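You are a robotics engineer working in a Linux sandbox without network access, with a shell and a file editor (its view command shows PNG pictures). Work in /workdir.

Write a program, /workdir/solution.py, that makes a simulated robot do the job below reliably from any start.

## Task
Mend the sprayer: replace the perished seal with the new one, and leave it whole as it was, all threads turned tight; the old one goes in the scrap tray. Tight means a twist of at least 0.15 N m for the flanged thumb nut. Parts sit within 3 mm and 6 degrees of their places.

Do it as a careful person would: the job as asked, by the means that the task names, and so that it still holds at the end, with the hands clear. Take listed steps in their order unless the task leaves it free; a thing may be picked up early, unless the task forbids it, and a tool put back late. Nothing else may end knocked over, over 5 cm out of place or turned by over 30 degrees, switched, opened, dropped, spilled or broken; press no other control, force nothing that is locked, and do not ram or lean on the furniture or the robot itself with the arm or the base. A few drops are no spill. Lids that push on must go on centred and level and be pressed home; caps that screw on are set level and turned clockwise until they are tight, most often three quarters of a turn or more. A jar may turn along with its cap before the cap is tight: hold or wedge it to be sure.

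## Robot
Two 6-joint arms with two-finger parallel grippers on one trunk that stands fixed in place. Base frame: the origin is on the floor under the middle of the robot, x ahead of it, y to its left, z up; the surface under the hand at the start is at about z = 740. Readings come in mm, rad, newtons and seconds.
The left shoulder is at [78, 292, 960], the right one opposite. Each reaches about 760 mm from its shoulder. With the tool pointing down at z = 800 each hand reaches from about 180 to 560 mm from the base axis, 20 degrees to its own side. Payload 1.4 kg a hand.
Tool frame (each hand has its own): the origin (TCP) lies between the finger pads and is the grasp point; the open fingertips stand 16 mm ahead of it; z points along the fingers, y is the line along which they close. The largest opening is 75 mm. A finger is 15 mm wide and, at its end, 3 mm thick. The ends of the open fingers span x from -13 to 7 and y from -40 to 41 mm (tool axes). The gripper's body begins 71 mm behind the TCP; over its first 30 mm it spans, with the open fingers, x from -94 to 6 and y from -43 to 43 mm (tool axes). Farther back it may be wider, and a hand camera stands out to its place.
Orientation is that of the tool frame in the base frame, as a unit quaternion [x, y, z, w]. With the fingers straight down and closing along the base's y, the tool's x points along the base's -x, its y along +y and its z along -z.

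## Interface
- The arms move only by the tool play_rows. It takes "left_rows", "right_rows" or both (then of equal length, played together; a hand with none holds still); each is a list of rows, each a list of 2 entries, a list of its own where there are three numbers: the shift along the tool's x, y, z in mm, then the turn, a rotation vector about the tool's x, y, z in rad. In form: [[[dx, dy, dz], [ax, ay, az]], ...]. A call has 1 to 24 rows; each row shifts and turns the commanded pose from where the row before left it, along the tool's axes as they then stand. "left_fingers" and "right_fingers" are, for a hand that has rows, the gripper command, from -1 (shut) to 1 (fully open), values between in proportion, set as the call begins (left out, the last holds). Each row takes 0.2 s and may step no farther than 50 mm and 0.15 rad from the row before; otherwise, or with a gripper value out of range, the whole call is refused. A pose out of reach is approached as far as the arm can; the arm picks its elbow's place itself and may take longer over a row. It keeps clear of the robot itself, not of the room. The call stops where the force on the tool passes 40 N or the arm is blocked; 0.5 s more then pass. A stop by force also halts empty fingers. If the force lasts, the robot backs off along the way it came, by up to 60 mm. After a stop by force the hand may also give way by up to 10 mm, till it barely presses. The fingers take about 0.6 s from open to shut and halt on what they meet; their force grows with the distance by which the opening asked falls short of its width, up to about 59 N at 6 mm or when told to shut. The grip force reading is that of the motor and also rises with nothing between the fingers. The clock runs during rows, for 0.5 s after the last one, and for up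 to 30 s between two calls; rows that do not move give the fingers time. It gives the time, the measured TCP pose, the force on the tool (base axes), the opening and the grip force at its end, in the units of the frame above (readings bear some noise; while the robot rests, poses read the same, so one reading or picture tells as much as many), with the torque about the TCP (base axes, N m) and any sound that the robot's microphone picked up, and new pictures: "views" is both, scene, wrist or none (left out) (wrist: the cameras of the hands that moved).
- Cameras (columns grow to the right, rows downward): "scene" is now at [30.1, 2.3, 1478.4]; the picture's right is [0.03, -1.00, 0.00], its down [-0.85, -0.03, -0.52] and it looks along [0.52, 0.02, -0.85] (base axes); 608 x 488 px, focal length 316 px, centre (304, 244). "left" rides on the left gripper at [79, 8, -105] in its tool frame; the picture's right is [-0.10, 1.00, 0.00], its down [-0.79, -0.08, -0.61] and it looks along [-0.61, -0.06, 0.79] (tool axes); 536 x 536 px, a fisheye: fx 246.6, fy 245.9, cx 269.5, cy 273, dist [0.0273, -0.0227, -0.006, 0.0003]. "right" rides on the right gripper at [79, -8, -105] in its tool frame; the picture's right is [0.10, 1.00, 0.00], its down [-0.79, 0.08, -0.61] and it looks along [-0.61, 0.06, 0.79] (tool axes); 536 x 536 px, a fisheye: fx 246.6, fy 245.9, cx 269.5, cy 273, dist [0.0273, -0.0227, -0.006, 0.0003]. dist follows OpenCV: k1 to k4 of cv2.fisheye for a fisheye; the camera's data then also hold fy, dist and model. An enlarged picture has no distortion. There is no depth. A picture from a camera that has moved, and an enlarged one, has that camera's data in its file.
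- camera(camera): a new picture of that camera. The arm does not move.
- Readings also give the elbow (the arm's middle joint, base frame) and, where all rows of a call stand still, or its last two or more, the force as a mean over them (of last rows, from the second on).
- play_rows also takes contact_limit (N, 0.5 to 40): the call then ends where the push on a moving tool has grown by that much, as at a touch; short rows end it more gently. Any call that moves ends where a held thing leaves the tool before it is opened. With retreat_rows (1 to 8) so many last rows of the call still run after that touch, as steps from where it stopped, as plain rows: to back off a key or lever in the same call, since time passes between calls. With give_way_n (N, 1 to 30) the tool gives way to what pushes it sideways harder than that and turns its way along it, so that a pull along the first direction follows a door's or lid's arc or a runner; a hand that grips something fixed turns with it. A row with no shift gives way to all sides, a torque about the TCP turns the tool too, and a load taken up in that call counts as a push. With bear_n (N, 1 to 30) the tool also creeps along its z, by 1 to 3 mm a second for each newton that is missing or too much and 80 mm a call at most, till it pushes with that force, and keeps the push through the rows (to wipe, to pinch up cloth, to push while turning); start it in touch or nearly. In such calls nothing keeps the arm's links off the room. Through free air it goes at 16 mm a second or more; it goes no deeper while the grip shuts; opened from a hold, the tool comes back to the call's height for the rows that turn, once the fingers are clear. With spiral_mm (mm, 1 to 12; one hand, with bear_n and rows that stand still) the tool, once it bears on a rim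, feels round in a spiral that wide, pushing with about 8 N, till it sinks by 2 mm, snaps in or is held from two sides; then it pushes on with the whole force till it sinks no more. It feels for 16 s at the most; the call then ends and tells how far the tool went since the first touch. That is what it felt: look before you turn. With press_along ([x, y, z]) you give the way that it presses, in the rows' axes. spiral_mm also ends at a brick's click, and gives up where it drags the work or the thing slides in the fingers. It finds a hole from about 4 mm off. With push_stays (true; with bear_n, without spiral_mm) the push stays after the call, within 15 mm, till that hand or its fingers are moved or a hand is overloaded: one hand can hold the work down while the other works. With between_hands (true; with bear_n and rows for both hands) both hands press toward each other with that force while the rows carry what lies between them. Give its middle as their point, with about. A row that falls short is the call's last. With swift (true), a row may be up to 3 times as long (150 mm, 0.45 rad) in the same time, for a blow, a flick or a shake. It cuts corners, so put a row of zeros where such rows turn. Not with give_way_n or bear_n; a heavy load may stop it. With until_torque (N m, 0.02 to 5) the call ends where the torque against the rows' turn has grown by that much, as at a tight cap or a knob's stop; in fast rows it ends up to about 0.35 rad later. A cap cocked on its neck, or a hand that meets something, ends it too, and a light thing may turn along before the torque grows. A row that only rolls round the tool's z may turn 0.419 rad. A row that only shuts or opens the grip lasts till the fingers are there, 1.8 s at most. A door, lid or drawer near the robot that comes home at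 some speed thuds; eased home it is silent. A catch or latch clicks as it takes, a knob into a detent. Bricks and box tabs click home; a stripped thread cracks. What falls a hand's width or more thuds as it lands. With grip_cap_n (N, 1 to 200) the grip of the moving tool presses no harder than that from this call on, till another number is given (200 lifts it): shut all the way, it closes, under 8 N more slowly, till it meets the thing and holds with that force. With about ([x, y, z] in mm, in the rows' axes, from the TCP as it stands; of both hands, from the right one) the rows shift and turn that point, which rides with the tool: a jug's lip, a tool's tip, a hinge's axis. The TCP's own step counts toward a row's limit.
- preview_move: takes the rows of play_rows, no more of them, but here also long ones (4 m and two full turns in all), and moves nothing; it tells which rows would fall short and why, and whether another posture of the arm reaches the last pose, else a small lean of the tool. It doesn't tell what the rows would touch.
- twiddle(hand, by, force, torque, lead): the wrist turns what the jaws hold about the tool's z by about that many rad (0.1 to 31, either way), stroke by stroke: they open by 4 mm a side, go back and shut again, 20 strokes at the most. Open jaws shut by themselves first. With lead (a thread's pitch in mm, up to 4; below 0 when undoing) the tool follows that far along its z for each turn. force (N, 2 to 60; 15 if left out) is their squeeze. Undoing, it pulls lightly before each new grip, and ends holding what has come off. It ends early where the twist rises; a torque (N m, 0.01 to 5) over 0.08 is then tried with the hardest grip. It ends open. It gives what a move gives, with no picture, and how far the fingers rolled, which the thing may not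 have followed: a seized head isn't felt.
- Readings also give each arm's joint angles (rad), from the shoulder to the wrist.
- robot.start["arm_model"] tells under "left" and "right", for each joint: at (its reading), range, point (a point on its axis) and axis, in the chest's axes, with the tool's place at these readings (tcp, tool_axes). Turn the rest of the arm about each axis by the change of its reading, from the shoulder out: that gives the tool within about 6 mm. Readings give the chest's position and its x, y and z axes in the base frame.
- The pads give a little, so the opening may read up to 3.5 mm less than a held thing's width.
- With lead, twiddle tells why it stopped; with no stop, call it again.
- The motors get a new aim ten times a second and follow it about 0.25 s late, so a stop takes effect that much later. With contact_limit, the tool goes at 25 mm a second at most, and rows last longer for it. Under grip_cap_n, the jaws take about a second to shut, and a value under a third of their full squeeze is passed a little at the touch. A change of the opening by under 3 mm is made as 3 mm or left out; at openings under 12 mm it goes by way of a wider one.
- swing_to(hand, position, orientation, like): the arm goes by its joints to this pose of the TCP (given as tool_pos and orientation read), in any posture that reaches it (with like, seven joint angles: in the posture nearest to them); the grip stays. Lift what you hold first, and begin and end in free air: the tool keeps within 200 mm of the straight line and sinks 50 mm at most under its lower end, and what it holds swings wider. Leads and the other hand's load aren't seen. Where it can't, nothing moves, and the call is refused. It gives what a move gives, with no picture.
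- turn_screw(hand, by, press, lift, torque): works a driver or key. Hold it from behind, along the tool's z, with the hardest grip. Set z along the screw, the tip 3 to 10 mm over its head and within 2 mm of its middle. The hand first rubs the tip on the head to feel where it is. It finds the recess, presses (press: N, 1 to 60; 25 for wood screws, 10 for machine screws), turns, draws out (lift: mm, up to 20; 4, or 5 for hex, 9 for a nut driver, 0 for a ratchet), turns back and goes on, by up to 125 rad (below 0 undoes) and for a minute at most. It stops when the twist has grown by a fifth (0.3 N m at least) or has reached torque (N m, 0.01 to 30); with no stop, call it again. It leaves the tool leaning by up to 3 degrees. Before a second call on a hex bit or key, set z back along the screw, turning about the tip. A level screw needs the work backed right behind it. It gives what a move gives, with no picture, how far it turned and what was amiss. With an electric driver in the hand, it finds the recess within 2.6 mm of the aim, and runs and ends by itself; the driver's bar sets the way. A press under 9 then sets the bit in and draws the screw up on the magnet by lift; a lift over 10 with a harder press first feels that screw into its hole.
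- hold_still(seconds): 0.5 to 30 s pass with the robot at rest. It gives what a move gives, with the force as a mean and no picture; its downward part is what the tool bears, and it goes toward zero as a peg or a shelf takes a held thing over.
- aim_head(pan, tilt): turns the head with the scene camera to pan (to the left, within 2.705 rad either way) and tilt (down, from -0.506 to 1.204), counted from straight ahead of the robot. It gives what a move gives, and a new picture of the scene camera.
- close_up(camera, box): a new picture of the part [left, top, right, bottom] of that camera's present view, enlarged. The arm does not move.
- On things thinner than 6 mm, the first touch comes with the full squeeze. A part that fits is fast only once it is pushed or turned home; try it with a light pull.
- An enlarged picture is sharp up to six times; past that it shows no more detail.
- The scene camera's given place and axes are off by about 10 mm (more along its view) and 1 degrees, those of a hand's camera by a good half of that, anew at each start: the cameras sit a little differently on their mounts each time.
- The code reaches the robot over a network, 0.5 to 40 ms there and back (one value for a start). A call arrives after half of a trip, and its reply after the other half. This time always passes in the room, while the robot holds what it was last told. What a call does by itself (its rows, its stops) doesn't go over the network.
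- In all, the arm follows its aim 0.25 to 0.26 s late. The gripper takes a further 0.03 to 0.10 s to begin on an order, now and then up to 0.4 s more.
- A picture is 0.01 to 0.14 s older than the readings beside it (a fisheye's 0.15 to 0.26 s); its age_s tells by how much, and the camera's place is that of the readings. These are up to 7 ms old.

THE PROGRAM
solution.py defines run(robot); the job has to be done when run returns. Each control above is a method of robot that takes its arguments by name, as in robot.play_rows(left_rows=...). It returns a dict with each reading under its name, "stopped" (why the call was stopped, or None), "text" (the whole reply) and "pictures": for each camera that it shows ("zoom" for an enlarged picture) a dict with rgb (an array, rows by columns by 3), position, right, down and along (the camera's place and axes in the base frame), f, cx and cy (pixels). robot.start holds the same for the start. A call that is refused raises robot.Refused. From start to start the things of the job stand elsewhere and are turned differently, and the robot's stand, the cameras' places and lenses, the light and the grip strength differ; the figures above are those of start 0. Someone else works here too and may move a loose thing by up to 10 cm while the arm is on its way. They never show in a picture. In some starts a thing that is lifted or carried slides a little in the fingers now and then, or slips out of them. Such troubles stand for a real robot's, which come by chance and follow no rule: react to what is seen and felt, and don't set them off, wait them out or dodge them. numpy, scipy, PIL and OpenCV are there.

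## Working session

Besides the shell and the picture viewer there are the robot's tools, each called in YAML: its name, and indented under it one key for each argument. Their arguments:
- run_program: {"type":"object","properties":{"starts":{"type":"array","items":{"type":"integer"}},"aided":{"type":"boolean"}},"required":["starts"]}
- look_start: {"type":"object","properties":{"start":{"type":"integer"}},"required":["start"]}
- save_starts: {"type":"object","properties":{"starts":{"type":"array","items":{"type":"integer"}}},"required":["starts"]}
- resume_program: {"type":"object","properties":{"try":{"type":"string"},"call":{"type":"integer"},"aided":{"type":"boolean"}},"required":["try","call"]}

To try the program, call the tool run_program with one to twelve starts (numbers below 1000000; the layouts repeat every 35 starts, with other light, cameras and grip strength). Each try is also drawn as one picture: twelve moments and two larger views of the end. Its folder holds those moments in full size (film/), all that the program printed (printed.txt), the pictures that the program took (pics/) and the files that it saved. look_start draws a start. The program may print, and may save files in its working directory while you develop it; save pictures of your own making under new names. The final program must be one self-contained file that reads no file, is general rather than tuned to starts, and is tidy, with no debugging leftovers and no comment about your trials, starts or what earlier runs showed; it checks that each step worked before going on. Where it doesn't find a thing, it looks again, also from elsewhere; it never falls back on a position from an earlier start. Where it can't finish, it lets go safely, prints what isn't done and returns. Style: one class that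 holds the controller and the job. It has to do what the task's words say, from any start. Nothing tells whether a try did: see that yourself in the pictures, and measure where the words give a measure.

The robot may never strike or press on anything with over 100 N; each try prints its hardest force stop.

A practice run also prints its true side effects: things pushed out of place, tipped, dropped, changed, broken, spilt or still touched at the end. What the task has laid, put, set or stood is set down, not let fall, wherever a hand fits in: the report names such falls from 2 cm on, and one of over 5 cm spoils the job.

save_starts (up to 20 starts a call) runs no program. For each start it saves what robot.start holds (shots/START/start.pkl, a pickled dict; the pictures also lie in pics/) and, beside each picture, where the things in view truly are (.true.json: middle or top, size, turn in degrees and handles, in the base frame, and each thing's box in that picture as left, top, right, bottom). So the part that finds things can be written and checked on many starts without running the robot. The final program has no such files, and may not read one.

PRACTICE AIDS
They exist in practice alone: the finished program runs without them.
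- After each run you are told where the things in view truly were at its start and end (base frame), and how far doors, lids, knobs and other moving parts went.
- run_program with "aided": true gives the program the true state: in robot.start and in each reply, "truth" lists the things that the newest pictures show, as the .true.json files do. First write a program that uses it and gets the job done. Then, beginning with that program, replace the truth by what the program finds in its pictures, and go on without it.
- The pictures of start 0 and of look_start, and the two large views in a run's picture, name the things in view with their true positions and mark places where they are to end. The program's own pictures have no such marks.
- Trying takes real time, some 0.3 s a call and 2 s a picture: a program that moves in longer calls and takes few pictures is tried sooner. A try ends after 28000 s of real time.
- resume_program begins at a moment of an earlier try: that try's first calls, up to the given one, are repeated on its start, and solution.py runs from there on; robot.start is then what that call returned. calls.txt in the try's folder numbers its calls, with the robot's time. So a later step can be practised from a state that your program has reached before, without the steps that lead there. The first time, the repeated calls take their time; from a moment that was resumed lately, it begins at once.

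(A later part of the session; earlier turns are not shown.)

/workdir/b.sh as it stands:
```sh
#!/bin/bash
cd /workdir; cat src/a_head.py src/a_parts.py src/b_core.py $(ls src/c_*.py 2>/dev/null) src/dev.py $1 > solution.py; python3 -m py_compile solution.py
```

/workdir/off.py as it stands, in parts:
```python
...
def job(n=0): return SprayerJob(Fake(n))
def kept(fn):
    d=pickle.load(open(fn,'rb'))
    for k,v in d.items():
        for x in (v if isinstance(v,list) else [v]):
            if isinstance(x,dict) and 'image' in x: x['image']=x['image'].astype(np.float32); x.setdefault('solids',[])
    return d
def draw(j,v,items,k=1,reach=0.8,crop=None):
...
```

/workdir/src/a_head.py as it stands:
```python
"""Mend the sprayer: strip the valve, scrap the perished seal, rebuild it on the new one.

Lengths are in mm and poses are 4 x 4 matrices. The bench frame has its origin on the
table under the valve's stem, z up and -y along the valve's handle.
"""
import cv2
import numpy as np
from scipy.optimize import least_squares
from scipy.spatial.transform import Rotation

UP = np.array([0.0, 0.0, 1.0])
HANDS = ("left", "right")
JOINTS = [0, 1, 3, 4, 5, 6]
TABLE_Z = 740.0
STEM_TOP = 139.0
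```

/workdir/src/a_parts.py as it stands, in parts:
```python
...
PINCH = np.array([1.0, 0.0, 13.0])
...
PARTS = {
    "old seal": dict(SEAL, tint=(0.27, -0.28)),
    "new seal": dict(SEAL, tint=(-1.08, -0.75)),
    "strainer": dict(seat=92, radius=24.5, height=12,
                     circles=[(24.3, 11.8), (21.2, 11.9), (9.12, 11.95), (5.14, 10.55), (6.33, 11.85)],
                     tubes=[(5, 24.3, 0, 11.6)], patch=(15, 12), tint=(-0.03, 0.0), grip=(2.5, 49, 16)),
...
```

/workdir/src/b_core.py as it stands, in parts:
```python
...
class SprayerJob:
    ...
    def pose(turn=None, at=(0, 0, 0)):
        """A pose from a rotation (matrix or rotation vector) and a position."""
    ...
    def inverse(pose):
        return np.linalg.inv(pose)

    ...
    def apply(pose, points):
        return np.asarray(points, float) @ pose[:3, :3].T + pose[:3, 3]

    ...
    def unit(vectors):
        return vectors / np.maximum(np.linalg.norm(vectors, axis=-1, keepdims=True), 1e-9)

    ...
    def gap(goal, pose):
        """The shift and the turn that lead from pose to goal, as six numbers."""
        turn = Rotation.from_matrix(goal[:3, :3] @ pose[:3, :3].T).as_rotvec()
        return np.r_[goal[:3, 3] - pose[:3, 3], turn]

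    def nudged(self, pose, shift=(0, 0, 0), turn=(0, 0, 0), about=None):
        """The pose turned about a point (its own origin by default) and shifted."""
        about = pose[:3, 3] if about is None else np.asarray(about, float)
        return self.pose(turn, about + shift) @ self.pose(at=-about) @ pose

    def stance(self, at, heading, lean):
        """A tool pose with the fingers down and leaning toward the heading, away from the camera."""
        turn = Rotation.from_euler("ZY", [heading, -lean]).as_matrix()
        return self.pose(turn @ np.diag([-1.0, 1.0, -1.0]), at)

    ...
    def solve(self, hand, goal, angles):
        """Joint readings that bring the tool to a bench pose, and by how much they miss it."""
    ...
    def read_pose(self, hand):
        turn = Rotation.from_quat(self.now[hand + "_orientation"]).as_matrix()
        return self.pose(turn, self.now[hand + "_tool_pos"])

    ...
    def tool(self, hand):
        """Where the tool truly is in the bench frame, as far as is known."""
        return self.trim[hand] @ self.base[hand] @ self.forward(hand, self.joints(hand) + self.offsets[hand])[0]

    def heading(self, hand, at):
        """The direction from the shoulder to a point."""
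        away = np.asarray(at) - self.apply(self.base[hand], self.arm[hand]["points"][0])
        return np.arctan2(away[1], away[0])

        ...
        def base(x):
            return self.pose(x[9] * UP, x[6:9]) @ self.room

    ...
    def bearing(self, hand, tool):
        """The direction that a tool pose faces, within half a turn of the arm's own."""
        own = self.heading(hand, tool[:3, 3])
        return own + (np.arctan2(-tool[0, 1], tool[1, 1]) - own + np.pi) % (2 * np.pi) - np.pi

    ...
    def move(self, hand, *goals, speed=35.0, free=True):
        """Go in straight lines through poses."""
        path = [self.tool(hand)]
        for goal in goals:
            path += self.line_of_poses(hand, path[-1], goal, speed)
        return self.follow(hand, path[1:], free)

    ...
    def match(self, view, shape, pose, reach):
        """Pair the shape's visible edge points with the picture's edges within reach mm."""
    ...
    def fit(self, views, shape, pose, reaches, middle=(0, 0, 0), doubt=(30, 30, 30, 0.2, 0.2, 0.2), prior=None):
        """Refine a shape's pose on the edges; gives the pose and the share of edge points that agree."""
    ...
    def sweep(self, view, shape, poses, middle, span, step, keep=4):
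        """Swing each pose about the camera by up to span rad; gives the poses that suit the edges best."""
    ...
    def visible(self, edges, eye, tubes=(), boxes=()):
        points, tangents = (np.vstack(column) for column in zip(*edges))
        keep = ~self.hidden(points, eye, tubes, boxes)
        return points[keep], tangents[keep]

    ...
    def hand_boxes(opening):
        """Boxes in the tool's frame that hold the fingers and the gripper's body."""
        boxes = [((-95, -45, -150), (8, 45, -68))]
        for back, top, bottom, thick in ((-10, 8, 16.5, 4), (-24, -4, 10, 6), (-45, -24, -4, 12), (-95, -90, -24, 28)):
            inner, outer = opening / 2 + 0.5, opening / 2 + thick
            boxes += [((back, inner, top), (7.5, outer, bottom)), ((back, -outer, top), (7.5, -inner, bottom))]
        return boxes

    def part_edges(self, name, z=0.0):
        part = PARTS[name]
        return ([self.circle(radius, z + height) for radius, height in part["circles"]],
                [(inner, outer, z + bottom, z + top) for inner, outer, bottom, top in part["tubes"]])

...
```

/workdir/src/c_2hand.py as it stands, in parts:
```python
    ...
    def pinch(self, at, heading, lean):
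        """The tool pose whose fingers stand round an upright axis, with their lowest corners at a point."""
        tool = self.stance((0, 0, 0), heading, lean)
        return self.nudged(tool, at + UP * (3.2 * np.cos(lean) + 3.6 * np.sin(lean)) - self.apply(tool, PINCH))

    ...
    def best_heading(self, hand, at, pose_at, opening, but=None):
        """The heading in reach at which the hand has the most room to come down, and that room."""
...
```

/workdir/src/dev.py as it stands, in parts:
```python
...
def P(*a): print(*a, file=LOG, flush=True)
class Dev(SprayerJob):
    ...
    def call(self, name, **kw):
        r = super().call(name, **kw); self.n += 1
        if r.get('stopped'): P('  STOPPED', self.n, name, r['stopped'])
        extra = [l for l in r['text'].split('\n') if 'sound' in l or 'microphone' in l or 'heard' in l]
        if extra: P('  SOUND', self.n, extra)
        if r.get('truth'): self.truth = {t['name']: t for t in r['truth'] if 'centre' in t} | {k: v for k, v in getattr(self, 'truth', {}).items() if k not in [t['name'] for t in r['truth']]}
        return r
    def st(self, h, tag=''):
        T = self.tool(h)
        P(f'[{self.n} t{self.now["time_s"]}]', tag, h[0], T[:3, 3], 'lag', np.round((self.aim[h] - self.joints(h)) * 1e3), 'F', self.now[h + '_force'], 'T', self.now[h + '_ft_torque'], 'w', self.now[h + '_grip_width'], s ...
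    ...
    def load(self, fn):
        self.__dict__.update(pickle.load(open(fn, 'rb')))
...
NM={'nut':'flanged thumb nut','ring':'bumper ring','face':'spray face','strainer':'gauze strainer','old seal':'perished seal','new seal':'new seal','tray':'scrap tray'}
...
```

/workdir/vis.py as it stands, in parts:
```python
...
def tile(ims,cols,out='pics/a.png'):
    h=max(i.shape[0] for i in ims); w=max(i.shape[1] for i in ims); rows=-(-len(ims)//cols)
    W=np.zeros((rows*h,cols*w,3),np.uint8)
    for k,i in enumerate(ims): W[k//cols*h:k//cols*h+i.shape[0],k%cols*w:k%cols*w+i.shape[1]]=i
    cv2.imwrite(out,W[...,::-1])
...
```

```bash
cd /workdir; cut -c1-210 runs/013_start14/dbg.txt
```

```text
[327 t476.1] fingers 62 None l [ -0.54   0.44 190.69] lag [-2.  8. -4. -2. -5. -3.] F [-1.5, 1.2, -0.4] T [0.04, -0.06, 0.05] w 63.0 0.1
   [330] fit new seal q0.97 (array([ -1.9 , 203.26,   5.82]), array([ 0.14, -0.02])) guess [  0. 207.   8.] true [-3.0, 205.0, 8.0] tilt 0 yaw -51.0
[336 t488.3] fingers 0 14 l [ -2.88 203.5   25.03] lag [ 3. -2. -4. -4.  3.  2.] F [-0.5, -0.8, -0.1] T [0.0, 0.01, 0.02] w 43.0 10.3
   [339] fit new seal q0.97 (array([ -0.49, 203.28,  24.8 ]), array([-0.83, -0.18])) guess [ -2.13 203.03  25.75] true [-3.0, 206.0, 28.0] tilt 0 yaw -50.0
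   [342] fit new seal q0.97 (array([ -0.73,  -0.3 , 166.99]), array([ 0.03, -0.33])) guess [ -1.07  -0.35 167.26] true [-1.0, 3.0, 169.0] tilt 1 yaw -84.0
   [342] stand l True  q0.90 [ 2.38  1.79  0.45 -0.01  0.02  0.  ] trim [ 1.76 -0.06  0.57]
   inhand [ 0.83  0.11 20.62] [-9.42 -0.28] at [  1.64   1.49 167.44] true [-1.0, 3.0, 169.0] tilt 1 yaw -84.0
   [350] fit new seal q0.96 (array([  0.37,  -0.32, 143.62]), array([-0.3 , -0.09])) guess [  0.38  -0.29 143.95] true [-3.0, 1.0, 145.0] tilt 1 yaw -84.0
   [350] stand l True  q0.94 [-0.34 -0.49 -0.29  0.02  0.04 -0.01] trim [ 1.34 -0.44  0.25]
   inhand [ 0.87  0.08 20.94] [-9.25 -0.34] at [  0.02  -0.81 143.33] true [-3.0, 1.0, 145.0] tilt 1 yaw -84.0
state newseal.pkl at call 350
OFF 1.5 -4.3181415793556906e-17 [ -0.5    0.25 141.99] [  0.54  -0.37 129.43]
[354 t505.4]  l [ -0.37   0.06 150.24] lag [ 0. 12.  7. -8. -0. -1.] F [0.2, 0.0, 0.6] T [-0.01, 0.03, -0.01] w 43.0 11.0
OFF -1.5 4.3181415793556906e-17 [  0.09   0.07 142.33] [ -0.36  -0.02 136.46]
[359 t511.4]  l [ -3.85   1.96 157.26] lag [ -1.  22.  21. -31.  -5.  -2.] F [0.3, -0.6, 7.9] T [-0.02, -0.05, 0.0] w 43.0 10.3
OFF 1.5476200012181443e-17 2.5 [  0.43  -0.09 142.17] [ -0.35  -0.   136.67]
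[364 t516.9]  l [ -1.24   3.37 157.48] lag [  0.  21.  24. -32.  -0.  -5.] F [0.9, -1.5, 7.6] T [-0.03, -0.02, -0.01] w 43.0 10.4
OFF -1.1311581897934703e-16 3.5000000000000004 [  0.15   0.13 141.6 ] [ -0.71   0.18 136.37]
[367 t520.9]  l [ -1.1    4.39 157.18] lag [ -0.  23.  20. -30.   0.  -2.] F [0.2, -0.8, 7.2] T [-0.06, 0.02, -0.01] w 43.0 10.7
OFF 0.0 0.0 [  0.05   0.05 142.39] [ -0.41   0.79 136.36]
[369 t524.3]  l [ -2.57   2.02 157.18] lag [  2.  21.  22. -32.   4.   2.] F [0.2, 0.0, 4.6] T [-0.02, 0.01, 0.01] w 43.0 10.8
[370 t527.3] near seat l [ -0.75  -0.02 127.24] lag [  1.  58.  32. -54.   2.  -1.] F [-0.9, 0.6, 12.6] T [0.02, 0.01, -0.02] w 41.5 10.5
lower 19.927641133011903
[371 t529.6] seat l [  0.1   -0.28 122.74] lag [ -1.  63.  31. -53.  -1.  -5.] F [-1.2, 0.9, 11.8] T [0.05, 0.03, -0.01] w 41.5 9.5
[372 t530.7] fingers 62 None l [-3.98  2.32 99.24] lag [ -0.  10.  10. -19.   1.  -4.] F [-0.4, 0.9, 0.4] T [0.04, 0.05, 0.03] w 62.2 0.1
   [375] stand l False wide q0.74 [0. 0. 0. 0. 0. 0.] trim [ 1.34 -0.44  0.25]
   [375] stand l False  q0.74 [0. 0. 0. 0. 0. 0.] trim [ 1.34 -0.44  0.25]
   [375] fit new seal q0.59 None guess [ 0.  0. 82.] true [-6.0, 4.0, 130.0] tilt 78 yaw -110.0
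[377 t539.0] fingers 66 None l [ -1.27   0.28 177.5 ] lag [  2.  -7. -12.   1.   1.  -4.] F [0.2, -0.8, -0.9] T [-0.04, -0.02, -0.01] w 66.2 0.0
   [380] fit strainer q0.90 (array([-107.35, -152.11,   -1.87]), array([-0.29, -0.23])) guess [-109. -150.    0.] true [-109.0, -150.0, 0.0] tilt 0 yaw -125.0
[386 t552.0] fingers 0 16 l [-108.1  -152.24   18.37] lag [ -3.   3.  13. -18.  -1.  -7.] F [0.2, -1.8, 1.3] T [0.0, 0.04, -0.03] w 48.0 13.4
   [389] fit strainer q0.93 (array([-108.15, -152.29,   17.27]), array([-0.16, -0.37])) guess [-108.23 -151.15   15.96] true [-111.0, -150.0, 18.0] tilt 0 yaw -125.0
   [392] fit strainer q0.96 (array([  0.51,   0.59, 171.66]), array([-0.45, -0.27])) guess [  0.72   0.46 172.16] true [-2.0, 1.0, 173.0] tilt 1 yaw -115.0
   [392] stand l False wide q0.69 [0. 0. 0. 0. 0. 0.] trim [ 1.34 -0.44  0.25]
   [392] stand l False  q0.69 [0. 0. 0. 0. 0. 0.] trim [ 1.34 -0.44  0.25]
   inhand [ 2.5  -0.19 19.29] [-10.42  -0.28] at [  0.51   0.59 171.66] true [-2.0, 1.0, 173.0] tilt 1 yaw -115.0
   [402] fit strainer q0.54 None guess [  0.47  -0.35 144.19] true [-3.0, 1.0, 149.0] tilt 20 yaw -109.0
   [402] stand l False wide q0.74 [0. 0. 0. 0. 0. 0.] trim [ 1.34 -0.44  0.25]
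   [402] stand l False  q0.74 [0. 0. 0. 0. 0. 0.] trim [ 1.34 -0.44  0.25]
   inhand [ 2.5  -0.19 19.29] [-10.42  -0.28] at [  0.47  -0.35 144.19] true [-3.0, 1.0, 149.0] tilt 20 yaw -109.0
state strainer.pkl at call 402
OFF 2.0 -3.1250092954569977e-17 [ -0.37   0.12 141.31] [  2.52  -1.63 131.22]
[411 t583.3]  l [  3.25  -1.87 150.63] lag [-3. 13. 11. -8. -3. -4.] F [0.3, -0.4, 0.4] T [0.04, 0.03, 0.0] w 47.0 12.7
OFF 0.0 0.0 [  0.25   0.1  142.19] [  4.25  -2.72 131.25]
[414 t588.0]  l [  3.08  -1.8  150.64] lag [-2. 16.  6.  4. -4. -3.] F [0.6, -0.7, -0.4] T [0.01, 0.02, 0.01] w 47.0 13.4
[415 t590.4] near seat l [  3.4   -1.21 136.02] lag [ -1.  55.  34. -50.  -3.  -3.] F [-0.8, -0.3, 13.8] T [0.01, -0.02, 0.0] w 47.0 13.4
lower 24.112844422392882
[416 t592.7] seat l [  3.22  -1.38 135.54] lag [ -0.  68.  40. -64.  -4.  -1.] F [-2.2, 1.3, 13.8] T [-0.04, -0.01, -0.01] w 46.8 15.0
[417 t593.8] fingers 66 None l [ -1.93   1.67 109.52] lag [ -1.  18.   3. -18.  -4.  -2.] F [-0.1, -0.9, -0.2] T [0.02, 0.02, -0.02] w 65.8 0.1
   [420] stand l False wide q0.70 [0. 0. 0. 0. 0. 0.] trim [ 1.34 -0.44  0.25]
   [420] stand l False  q0.70 [0. 0. 0. 0. 0. 0.] trim [ 1.34 -0.44  0.25]
   [420] fit strainer q0.32 None guess [ 0.  0. 92.] true [0.0, 0.0, 125.0] tilt 12 yaw -107.0
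[422 t603.2] fingers 57 None l [ -0.95   0.27 179.38] lag [ -0.  -9.   1. -12.  -1.   0.] F [-0.6, -0.2, 0.2] T [-0.03, -0.01, -0.02] w 57.0 0.0
   [425] fit face q0.97 (array([-108.98,  -84.16,   -1.29]), array([0.13, 0.03])) guess [-109.  -79.    0.] true [-109.0, -82.0, 0.0] tilt 0 yaw -140.0
[429 t614.6] fingers 0 18 l [-109.1   -82.39   27.94] lag [-0.  6.  1. -8.  2. -3.] F [0.3, -0.2, -0.2] T [0.0, -0.02, 0.01] w 39.0 14.4
   [432] fit face q0.89 (array([-109.44,  -83.7 ,   20.33]), array([ 0.36, -0.26])) guess [-109.41  -83.98   19.1 ] true [-110.0, -82.0, 20.0] tilt 0 yaw -141.0
   [435] fit face q0.90 (array([  1.05,   0.63, 167.56]), array([ 0.11, -0.06])) guess [  1.25   0.54 167.74] true [-1.0, 0.0, 168.0] tilt 0 yaw -93.0
   [435] stand l False wide q0.67 [0. 0. 0. 0. 0. 0.] trim [ 1.34 -0.44  0.25]
   [435] stand l False  q0.67 [0. 0. 0. 0. 0. 0.] trim [ 1.34 -0.44  0.25]
   inhand [ 3.91 -0.22 27.94] [-10.44   0.04] at [  1.05   0.63 167.56] true [-1.0, 0.0, 168.0] tilt 0 yaw -93.0
   [445] fit face q0.90 (array([  1.73,  -0.24, 145.79]), array([-0.26,  0.1 ])) guess [  1.39  -0.08 145.77] true [0.0, 0.0, 146.0] tilt 0 yaw -93.0
   [445] stand l False wide q0.77 [0. 0. 0. 0. 0. 0.] trim [ 1.34 -0.44  0.25]
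   [445] stand l False  q0.77 [0. 0. 0. 0. 0. 0.] trim [ 1.34 -0.44  0.25]
   inhand [ 3.53 -0.18 27.99] [-10.37  -0.04] at [  1.73  -0.24 145.79] true [0.0, 0.0, 146.0] tilt 0 yaw -93.0
state face.pkl at call 445
OFF -2.0 3.1250092954569977e-17 [  0.14   0.29 141.66] [ -0.58  -0.44 138.72]
[448 t643.2]  l [ -3.67   1.62 166.88] lag [ -3.  23.  28. -39.  -3.  -5.] F [0.9, -1.0, 7.8] T [0.02, -0.03, 0.04] w 39.0 14.4
OFF 0.0 0.0 [  0.63   0.21 142.63] [  0.81  -0.32 136.92]
[457 t651.5]  l [ -0.62   0.72 165.08] lag [  1.  26.  26. -30.  -1.  -4.] F [-0.3, 0.4, 8.9] T [0.02, 0.07, -0.04] w 39.2 14.1
[458 t653.6] near seat l [ -0.06   0.13 163.77] lag [ -1.  69.  54. -77.  -2.  -3.] F [-0.8, -0.7, 18.1] T [0.11, 0.12, -0.02] w 39.2 14.5
lower 30.926571648069768
[459 t656.4] seat l [  0.12   0.42 163.1 ] lag [  0.  86.  52. -80.   1.  -1.] F [-2.9, 0.8, 18.5] T [0.13, 0.08, -0.05] w 39.2 14.5
[460 t657.5] fingers 57 None l [ -3.68   5.66 125.18] lag [  2.  12.   1. -15.  -8.   3.] F [-0.4, -0.3, 1.0] T [0.02, 0.0, -0.02] w 57.2 0.2
   [463] stand l False wide q0.75 [0. 0. 0. 0. 0. 0.] trim [ 1.34 -0.44  0.25]
   [463] stand l False  q0.75 [0. 0. 0. 0. 0. 0.] trim [ 1.34 -0.44  0.25]
   [463] fit face q0.44 None guess [  0.   0. 104.] true [153.0, -129.0, 0.0] tilt 0 yaw -103.0
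[465 t667.1] fingers 75 None l [ -0.75   0.29 176.82] lag [  2. -12.  -5.  -3.  -6.   2.] F [0.4, -0.4, -1.7] T [0.05, -0.01, -0.02] w 75.0 0.1
   [469] fit ring q0.99 (array([-107.47,  -11.8 ,   -1.01]), array([0.43, 0.08])) guess [-107.  -11.    0.] true [-107.0, -11.0, 0.0] tilt 0 yaw -125.0
[476 t687.0] fingers 56.0 None l [-122.46    5.33   58.14] lag [   4.  195.   45. -258.   12.   11.] F [1.2, 0.0, -0.2] T [0.01, 0.03, -0.03] w 57.2 0.1
   [479] fit ring q0.19 None guess [-93.22 -25.61  24.01] true [-107.0, -11.0, 0.0] tilt 0 yaw -125.0
[481 t693.0] fingers 75 None l [-122.78    7.28   58.14] lag [   6.  197.   46. -262.    7.   12.] F [0.3, -0.1, 0.4] T [-0.02, -0.01, -0.01] w 75.0 0.1
[483 t695.5] fingers 75 None l [-112.1    -5.1    91.81] lag [   6.  160.   71. -263.   13.   13.] F [0.6, 0.0, 0.3] T [0.04, 0.01, 0.01] w 75.0 0.0
   [486] fit ring q0.99 (array([-108.49,  -11.52,   -0.95]), array([ 0.46, -0.01])) guess [-107.47  -11.8    -1.01] true [-107.0, -11.0, 0.0] tilt 0 yaw -125.0
[493 t714.3] fingers 56.0 None l [-125.56    8.62   62.13] lag [   8.  207.   46. -287.    9.   18.] F [-0.1, -0.4, -0.6] T [0.04, 0.01, 0.0] w 55.8 0.0
   [496] fit ring q0.35 None guess [-98.18 -23.18  23.27] true [-107.0, -11.0, 0.0] tilt 0 yaw -125.0
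[498 t720.6] fingers 75 None l [-127.5    11.06   62.22] lag [   5.  212.   52. -291.   13.   10.] F [0.0, -1.2, -0.4] T [0.01, 0.05, 0.0] w 74.8 0.0
[500 t723.5] fingers 75 None l [-119.74    1.58   93.41] lag [   6.  176.   77. -288.   11.   12.] F [-0.1, 0.1, -0.4] T [0.01, 0.0, -0.01] w 74.8 0.0
   [503] fit ring q0.99 (array([-108.12,  -11.79,   -1.64]), array([0.4, 0.1])) guess [-108.49  -11.52   -0.95] true [-107.0, -11.0, 0.0] tilt 0 yaw -125.0
[510 t742.7] fingers 56.0 None l [-128.9    11.49   60.09] lag [   6.  211.   43. -286.    7.   13.] F [0.8, -0.7, 0.6] T [0.01, 0.03, 0.01] w 55.8 0.1
   [513] fit ring q0.98 (array([-108.34,  -11.33,   -0.67]), array([0.48, 0.02])) guess [-101.14  -17.69   21.4 ] true [-107.0, -11.0, 0.0] tilt 0 yaw -125.0
   [517] fit ring q0.38 None guess [-25.59  14.22 192.22] true [-107.0, -11.0, 0.0] tilt 0 yaw -125.0
   [517] stand l False wide q0.69 [0. 0. 0. 0. 0. 0.] trim [ 1.34 -0.44  0.25]
   [517] stand l False  q0.69 [0. 0. 0. 0. 0. 0.] trim [ 1.34 -0.44  0.25]
   inhand [ 9.95 27.67 81.23] [-9.37 -3.57] at [-25.59  14.22 192.22] true [-107.0, -11.0, 0.0] tilt 0 yaw -125.0
   [527] fit ring q0.37 None guess [-26.48  17.   193.86] true [-107.0, -11.0, 0.0] tilt 0 yaw -125.0
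   [527] stand l False wide q0.73 [0. 0. 0. 0. 0. 0.] trim [ 1.34 -0.44  0.25]
   [527] stand l False  q0.73 [0. 0. 0. 0. 0. 0.] trim [ 1.34 -0.44  0.25]
   inhand [ 9.95 27.67 81.23] [-9.37 -3.57] at [-26.48  17.   193.86] true [-107.0, -11.0, 0.0] tilt 0 yaw -125.0
state ring.pkl at call 527
OFF 0.0 0.0 [-27.85  18.7  202.8 ] [-21.8    4.22 152.48]
[538 t784.7]  l [-39.19 -16.11 234.63] lag [ -74.  101.  129. -218.   79.  171.] F [0.7, -1.2, -0.1] T [0.02, -0.01, 0.0] w 55.8 0.1
[539 t787.5] near seat l [-40.77 -17.72 241.74] lag [ -80.  113.  134. -222.   80.  169.] F [0.6, -0.1, 0.8] T [0.0, 0.04, 0.01] w 55.8 0.1
lower 39.14314115147664
[540 t791.4] seat l [-41.39 -17.89 234.91] lag [ -81.  117.  125. -218.   82.  172.] F [0.0, -0.5, 1.0] T [0.01, 0.03, -0.02] w 55.8 0.0
[541 t792.5] fingers 75 None l [-41.18 -18.28 234.95] lag [ -81.  117.  125. -217.   82.  170.] F [-0.1, -1.1, 1.2] T [-0.02, 0.02, -0.02] w 74.8 0.1
   [544] stand l False wide q0.71 [0. 0. 0. 0. 0. 0.] trim [ 1.34 -0.44  0.25]
   [544] stand l False  q0.71 [0. 0. 0. 0. 0. 0.] trim [ 1.34 -0.44  0.25]
   [544] fit ring q0.40 None guess [  0.   0. 114.] true [-107.0, -11.0, 0.0] tilt 0 yaw -125.0
state state.pkl at call 545
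```

```bash
cd /workdir; sed -n 460,480p runs/013_start14/calls.txt; python3 - <<'E'
from off import *
for n in (463,469,479,486):
    d=pickle.load(open(glob.glob(f'runs/013_start14/k/{n:04d}*')[0],'rb')); T=d['tool']
    j=job(14); j.__dict__.update(pickle.load(open('runs/013_start14/face.pkl','rb')))
    print(n,T[:3,3],np.degrees(j.bearing('left',T)),np.degrees(np.arccos(-T[2,2])),np.degrees(j.heading('left',T[:3,3])),j.solve('left',T,j.arm['left']['at']))
j.held['left']=None; j.lying=d['lying']; at=np.array([-107,-11,0.])
h,room=j.best_heading('left',at,lambda h:j.pinch(at+2.5*UP,h,.18),75,'ring'); print(np.degrees(h),room, j.solve('left',j.pinch(at+26*UP,h,.18),j.arm['left']['at']), j.arm['left']['range'])
E
ls runs/013_start14/film
```

```text
460 657.5 s play_rows
461 659.0 s play_rows
462 659.0 s camera
463 659.0 s close_up
464 666.0 s play_rows
465 667.1 s play_rows
466 672.5 s play_rows
467 674.2 s play_rows
468 674.2 s camera
469 674.2 s close_up
470 675.5 s play_rows
471 676.8 s play_rows
472 678.3 s play_rows
473 680.5 s play_rows
474 682.8 s play_rows
475 685.1 s play_rows
476 687.0 s play_rows
477 688.7 s play_rows
478 688.7 s camera
479 688.8 s close_up
480 691.9 s play_rows
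463 [ -2.69   5.43 156.24] -31.3027711846083 9.764500804973077 -30.68191839252927 (array([0.54, 0.4 , 1.67, 0.95, 1.6 , 0.01]), np.float64(0.003993344413093897))
469 [-108.51   -8.99   54.71] -130.2929268361293 10.484518805271914 -43.95761802167374 (array([ 0.81,  0.32,  2.24,  0.61,  1.41, -1.44]), np.float64(6.761431109522947e-06))
479 [-109.67   -7.3    82.42] -130.07492461290963 10.264109461029546 -43.875309758145086 (array([ 0.81,  0.26,  2.18,  0.75,  1.41, -1.44]), np.float64(0.01724715909868043))
486 [-122.52    6.12   80.77] -130.71247596771894 10.712034175320813 -43.71230823777328 (array([ 0.81,  0.23,  2.23,  0.77,  1.41, -1.45]), np.float64(6.517615962395549e-06))
-129.98013031968983 8.005333576030722 (array([ 0.81,  0.36,  2.25,  0.56,  1.41, -1.44]), np.float64(7.276685562216189e-06)) [[-2.58  3.02]
 [-1.54  2.06]
 [ 0.03  3.05]
 [-1.54  1.54]
 [ 0.03  3.11]
 [-2.06  2.06]]
00_276s.png
01_310s.png
02_343s.png
03_362s.png
04_406s.png
05_451s.png
06_502s.png
07_558s.png
08_621s.png
09_656s.png
10_729s.png
11_803s.png
```

```bash
cd /workdir; cat > e9.py <<'E'
def short(r): return [l for l in r['text'].split('\n') if not l.startswith(('left_','right_','chest','head','time'))], [k for k in r if not k.startswith(('left_','right_','chest','head','time'))]
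def rows_to(j,h,goals):
    last=j.read_pose(h); rows=[]
    for g in goals:
        g=j.inverse(j.base[h])@g; w=j.gap(g,last); rows.append([(last[:3,:3].T@w[:3]).tolist(),(last[:3,:3].T@w[3:]).tolist()]); last=g
    return rows
def run(robot):
    j=Dev(robot); h='left'
    j.move(h,j.stance((260,100,200),-0.8,.18))
    for xy in ((258,100),(245,20),(245,170),(245,-60),(295,60)):
        for a in (-130,-110,-90,-70,-45,0,30):
            g=j.pinch(np.array([*xy,2.5]),np.radians(a),.18)
            r=j.call('preview_move',left_rows=rows_to(j,h,[j.nudged(g,150*UP),j.nudged(g,60*UP),g])); P(xy,a,short(r)[0])
    P(r)
    g=j.pinch(np.array([258,100,25.]),np.radians(-130),.18)
    j.move(h,j.nudged(g,130*UP)); j.st(h); P(short(j.now))
    j.move(h,g); j.st(h); P(short(j.now)); P(j.now['stopped'])
    j.move(h,j.nudged(g,130*UP)); j.st(h); P(short(j.now))
E
./b.sh e9.py
```

```text
(no output)
```

run_program:
  starts: [14]
  aided: true

```text
start 14: the program ran to its end; ended at 11 s after 39 calls; force stops 0; side effects: none; picture: runs/014_start14/film.png
truly, at the start (base frame, mm): new seal middle [362.0, 316.0, 753.0], turned -51.0 degrees; gauze strainer middle [365.0, 111.0, 838.0], turned -90.0 degrees; spray face middle [365.0, 111.0, 854.0], turned -90.0 degrees; bumper ring middle [365.0, 111.0, 859.0], turned -90.0 degrees; flanged thumb nut middle [365.0, 111.0, 874.0], turned -90.0 degrees; perished seal middle [365.0, 111.0, 827.0], turned -90.0 degrees; scrap tray top [370.0, -119.0, 744.0], turned 98.0 degrees; scrap tray middle [370.0, -119.0, 755.0], turned -82.0 degrees; yellow spares board middle [364.0, 380.0, 744.0], turned -93.0 degrees; green water glass middle [402.0, -584.0, 784.0], turned 90.0 degrees; red coffee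 beaker middle [500.0, -584.0, 782.0], turned 90.0 degrees; spray valve stand middle [365.0, 90.0, 809.0], turned -90.0 degrees; amber water glass middle [598.0, -584.0, 781.0], turned 90.0 degrees; red coffee beaker middle [402.0, -664.0, 782.0], turned 90.0 degrees; white drip tray middle [500.0, -664.0, 746.0], turned -90.0 degrees; wash jet middle [452.0, 600.0, 763.0], turned 90.0 degrees
truly, at the end (base frame, mm): new seal middle [362.0, 316.0, 753.0], turned -51.0 degrees; gauze strainer middle [365.0, 111.0, 838.0], turned -90.0 degrees; spray face middle [365.0, 111.0, 854.0], turned -90.0 degrees; bumper ring middle [365.0, 111.0, 859.0], turned -90.0 degrees; flanged thumb nut middle [365.0, 111.0, 874.0], turned -90.0 degrees; perished seal middle [365.0, 111.0, 827.0], turned -90.0 degrees; scrap tray top [370.0, -119.0, 744.0], turned 98.0 degrees; spray valve stand middle [365.0, 90.0, 809.0], turned -90.0 degrees; scrap tray middle [370.0, -119.0, 755.0], turned -82.0 degrees; green water glass middle [402.0, -584.0, 784.0], turned 90.0 degrees; red coffee beaker middle [500.0, -584.0, 782.0], turned 90.0 degrees; yellow spares board middle [364.0, 380.0, 744.0], turned -93.0 degrees; amber water glass middle [598.0, -584.0, 781.0], turned 90.0 degrees; red coffee beaker middle [402.0, -664.0, 782.0], turned 90.0 degrees; white drip tray middle [500.0, -664.0, 746.0], turned -90.0 degrees; leaflet middle [659.0, 42.0, 873.0], turned -81.0 degrees
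```

```bash
cd /workdir; cut -c1-600 runs/014_start14/dbg.txt
```

```text
(258, 100) -130 ["left hand would fall short: row 3 (row 3: the arm would meet the robot's body; short by 36.0 mm and 0.0 rad; no clear posture reaches the last pose from here; it does with the tool turned by [0.175, 0.192, -0.052] rad about the base axes)"]
(258, 100) -110 ['every row is in reach']
(258, 100) -90 ['every row is in reach']
(258, 100) -70 ['every row is in reach']
(258, 100) -45 ['every row is in reach']
(258, 100) 0 ["left hand would fall short: row 3 (row 3: the arm would meet the robot's body; short by 14.0 mm and 0.0 rad; no clear posture reaches the last pose from here; it does with the tool turned by [-0.175, 0.192, -0.035] rad about the base axes)"]
(258, 100) 30 ["left hand would fall short: row 3 (row 3: the arm would meet the robot's body; short by 12.0 mm and 0.0 rad; no clear posture reaches the last pose from here; it does with the tool turned by [-0.244, 0.07, -0.035] rad about the base axes)"]
(245, 20) -130 ["left hand would fall short: row 3 (row 3: the arm would meet the robot's body; short by 47.0 mm and 0.0 rad; no clear posture reaches the last pose from here; it does with the tool turned by [-0.017, 0.262, -0.035] rad about the base axes)"]
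(245, 20) -110 ["left hand would fall short: row 3 (row 3: the arm would meet the robot's body; short by 40.0 mm and 0.0 rad; no clear posture reaches the last pose from here; it does with the tool turned by [0.087, 0.244, -0.052] rad about the base axes)"]
(245, 20) -90 ['every row is in reach']
(245, 20) -70 ['every row is in reach']
(245, 20) -45 ["left hand would fall short: row 3 (row 3: the arm would meet the robot's body; short by 9.0 mm and 0.0 rad; no clear posture reaches the last pose from here; it does with the tool turned by [-0.175, 0.192, -0.052] rad about the base axes)"]
(245, 20) 0 ["left hand would fall short: row 3 (row 3: the arm would meet the robot's body; short by 14.0 mm and 0.0 rad; no clear posture reaches the last pose from here; it does with the tool turned by [-0.175, 0.192, -0.035] rad about the base axes)"]
(245, 20) 30 ["left hand would fall short: row 3 (row 3: the arm would meet the robot's body; short by 14.0 mm and 0.0 rad; no clear posture reaches the last pose from here; it does with the tool turned by [-0.244, 0.07, -0.035] rad about the base axes)"]
(245, 170) -130 ["left hand would fall short: row 3 (row 3: the arm would meet the robot's body; short by 46.0 mm and 0.0 rad; no clear posture reaches the last pose from here; it does with the tool turned by [-0.017, 0.262, -0.035] rad about the base axes)"]
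(245, 170) -110 ["left hand would fall short: row 3 (row 3: the arm would meet the robot's body; short by 37.0 mm and 0.0 rad; no clear posture reaches the last pose from here; it does with the tool turned by [0.087, 0.244, -0.052] rad about the base axes)"]
(245, 170) -90 ['every row is in reach']
(245, 170) -70 ['every row is in reach']
(245, 170) -45 ["left hand would fall short: row 3 (row 3: the arm would meet the robot's body; short by 6.0 mm and 0.0 rad; no clear posture reaches the last pose from here; it does with the tool turned by [-0.175, 0.192, -0.052] rad about the base axes)"]
(245, 170) 0 ["left hand would fall short: row 3 (row 3: the arm would meet the robot's body; short by 14.0 mm and 0.0 rad; no clear posture reaches the last pose from here; it does with the tool turned by [-0.175, 0.192, -0.035] rad about the base axes)"]
(245, 170) 30 ["left hand would fall short: row 3 (row 3: the arm would meet the robot's body; short by 14.0 mm and 0.0 rad; no clear posture reaches the last pose from here; it does with the tool turned by [-0.244, 0.07, -0.035] rad about the base axes)"]
(245, -60) -130 ["left hand would fall short: row 3 (row 3: the arm would meet the robot's body; short by 47.0 mm and 0.0 rad; no clear posture reaches the last pose from here; it does with the tool turned by [0.332, 0.384, -0.087] rad about the base axes)"]
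(245, -60) -110 ["left hand would fall short: row 3 (row 3: the arm would meet the robot's body; short by 41.0 mm and 0.0 rad; no clear posture reaches the last pose from here; it does with the tool turned by [0.087, 0.244, -0.052] rad about the base axes)"]
(245, -60) -90 ['every row is in reach']
(245, -60) -70 ['every row is in reach']
(245, -60) -45 ["left hand would fall short: row 3 (row 3: the arm would meet the robot's body; short by 9.0 mm and 0.0 rad; no clear posture reaches the last pose from here; it does with the tool turned by [-0.175, 0.192, -0.052] rad about the base axes)"]
(245, -60) 0 ["left hand would fall short: row 3 (row 3: the arm would meet the robot's body; short by 14.0 mm and 0.0 rad; no clear posture reaches the last pose from here; it does with the tool turned by [-0.175, 0.192, -0.035] rad about the base axes)"]
(245, -60) 30 ["left hand would fall short: row 3 (row 3: the arm would meet the robot's body; short by 14.0 mm and 0.0 rad; no clear posture reaches the last pose from here; it does with the tool turned by [-0.244, 0.07, -0.035] rad about the base axes)"]
(295, 60) -130 ['every row is in reach']
(295, 60) -110 ['every row is in reach']
(295, 60) -90 ['every row is in reach']
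(295, 60) -70 ['every row is in reach']
(295, 60) -45 ['every row is in reach']
(295, 60) 0 ['every row is in reach']
(295, 60) 30 ['every row is in reach']
{'stopped': None, 'text': 'every row is in reach', 'every row is in reach': '', 'truth': [{'name': 'new seal', 'centre': [362.0, 316.0, 753.0], 'size': [45.0, 45.0, 10.0], 'yaw': -51.0, 'tilt': 0, 'foot_top_z': [748.0, 758.0]}, {'name': 'gauze strainer', 'centre': [365.0, 111.0, 838.0], 'size': [49.0, 49.0, 12.0], 'yaw': -90.0, 'tilt': 0, 'foot_top_z': [832.0, 844.0]}, {'name': 'spray face', 'centre': [365.0, 111.0, 854.0], 'size': [53.0, 53.0, 20.0], 'yaw': -90.0, 'tilt': 0, 'foot_top_z': [844.0, 864.0]}, {'name': 'bumper ring', 'centre': [365.0, 111.0, 859.0], 'size': [58.0, 58.0, 10.0], 'ya
[37 t7.2]  l [257.65 100.37 170.7 ] lag [ -3.   2.   8.   6.  -7. -10.] F [0.1, 0.3, 0.8] T [0.04, -0.02, -0.03] w 75.0 0.0
(["left joints allow a turn about the tool's z of: [0.524, -3.665]"], ['stopped', 'text', "left joints allow a turn about the tool's z of", 'truth', 'pictures'])
[38 t9.1]  l [258.7  101.41  56.41] lag [ -3.  50.  24. -67.  -3.   1.] F [-0.8, -0.3, 0.5] T [0.01, -0.02, 0.01] w 75.0 0.1
(["left hand out of reach, approached as far as the arm can: row 7 (row 7: the arm would meet the robot's body; short by 9.0 mm and 0.0 rad)", "left joints allow a turn about the tool's z of: [0.0, -3.665]"], ['stopped', 'text', 'left hand out of reach, approached as far as the arm can', "left joints allow a turn about the tool's z of", 'truth', 'pictures'])
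None
[39 t11.1]  l [258.89 100.57 185.82] lag [ -2.   1.  35. -50.   1.   3.] F [-0.5, 0.2, -1.2] T [-0.06, 0.02, -0.03] w 75.0 0.0
(["left joints allow a turn about the tool's z of: [0.524, -3.665]"], ['stopped', 'text', "left joints allow a turn about the tool's z of", 'truth', 'pictures'])
```

```bash
cd /workdir; cat > t26.py <<'E'
from off import *
j=job(14)
def squash(name,sx,sy):
    edges,tubes=j.part_edges(name)
    def shape(eye):
        p,t=j.visible(edges,eye,tubes); return p*[sx,sy,1],j.unit(t*[sx,sy,1])
    return shape
ims=[]
for fn,name,w in (('012_start14/k/0213_ring_held','ring',45.2),('012_start14/k/0217_ring_over','ring',38.5),('012_start14/k/0302_old seal_held','old seal',43.2),('012_start14/k/0306_old seal_over','old seal',43.2),('013_start14/k/0339_obs','new seal',43),('013_start14/k/0342_obs','new seal',43),('013_start14/k/0350_obs','new seal',43),('013_start14/k/0389_obs','strainer',48),('013_start14/k/0432_obs','face',39)):
    d=kept(f'runs/{fn}.pkl'); v=d['views'][1]; tool=d['tool']; v['solids']=[(j.inverse(v['pose'])@tool,(),j.hand_boxes(w))]
    az=np.arctan2(-tool[0,1],tool[1,1]); g=j.pose(az*UP,j.apply(tool,PINCH)-(PARTS[name]['grip'][0]+3.8)*UP); mid=5*UP; res=[]
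    R=2*PARTS[name]['radius']
    for ratio in (np.arange(.55,.86,.02) if name=='ring' else np.arange(.93,1.025,.01)):
        sy=(w+.8)/R if name=='ring' else 1; sh=squash(name,sy/ratio,sy)
        gs=j.sweep(v,sh,[j.nudged(g,j.unit(g[:3,3]-v['eye'])*k,tool[:3,1]*t) for k in (-5,0,5) for t in ((0,.17,-.17) if name=='ring' else (0,))],mid,.06,.005,2)
        T,q=max((j.fit([v],sh,x,(2,1.5,1,.6,.4,.3),mid,(30,30,30,.1,.1,.02) if name=='ring' else (30,30,30,.01,.01,.02)) for x in gs),key=lambda f:f[1]); m=j.match(v,sh,T,.4)
        res.append((np.mean(np.minimum(np.abs(m[2]),1.)),ratio,q,T,sh))
    e,ratio,q,T,sh=min(res,key=lambda r:r[0]); t=d['truth'][NM[name]]
    print(fn[-18:],'ratio %.2f q %.2f e %.2f'%(ratio,q,e),'inhand',(j.inverse(tool)@T)[:3,3],'tilt',np.degrees(T[:2,2]),'est-true',T[:3,3]-(np.array(t['centre'])-[365,111,740+PARTS[name]['height']/2]))
    ims.append(draw(j,v,[(sh,T)],1,.4))
tile(ims,3)
E
python3 t26.py
```

```text
4/k/0213_ring_held ratio 0.79 q 0.89 e 0.35 inhand [ 2.75  0.02 21.8 ] tilt [ 8.68 -5.47] est-true [-1.95 -0.32 -0.91]
4/k/0217_ring_over ratio 0.69 q 0.87 e 0.41 inhand [ 2.98 -0.05 24.69] tilt [ 3.54 -9.19] est-true [-2.95  0.41 -2.16]
0302_old seal_held ratio 0.99 q 0.91 e 0.29 inhand [-0.25 -0.13 20.65] tilt [-0.73  0.42] est-true [ 1.71 -0.71 -3.  ]
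0306_old seal_over ratio 0.99 q 0.87 e 0.30 inhand [-0.73  0.15 20.31] tilt [-0.81  0.45] est-true [ 0.15 -2.27 -3.56]
start14/k/0339_obs ratio 0.99 q 0.94 e 0.23 inhand [ 0.9  -0.11 20.55] tilt [-0.34 -0.11] est-true [ 2.69 -2.72 -3.42]
start14/k/0342_obs ratio 1.00 q 0.94 e 0.23 inhand [ 0.85  0.1  20.57] tilt [ 0.05 -0.21] est-true [ 0.24 -3.3  -1.97]
start14/k/0350_obs ratio 0.99 q 0.93 e 0.25 inhand [ 0.72  0.07 21.2 ] tilt [ 0.12 -0.26] est-true [ 3.52 -1.44 -1.61]
start14/k/0389_obs ratio 1.01 q 0.95 e 0.25 inhand [ 2.08 -0.21 18.89] tilt [-0.5   0.04] est-true [ 2.9  -2.37 -0.76]
start14/k/0432_obs ratio 1.00 q 0.84 e 0.31 inhand [ 3.64 -0.2  27.78] tilt [ 0.32 -0.15] est-true [ 0.57 -1.71  0.35]
```

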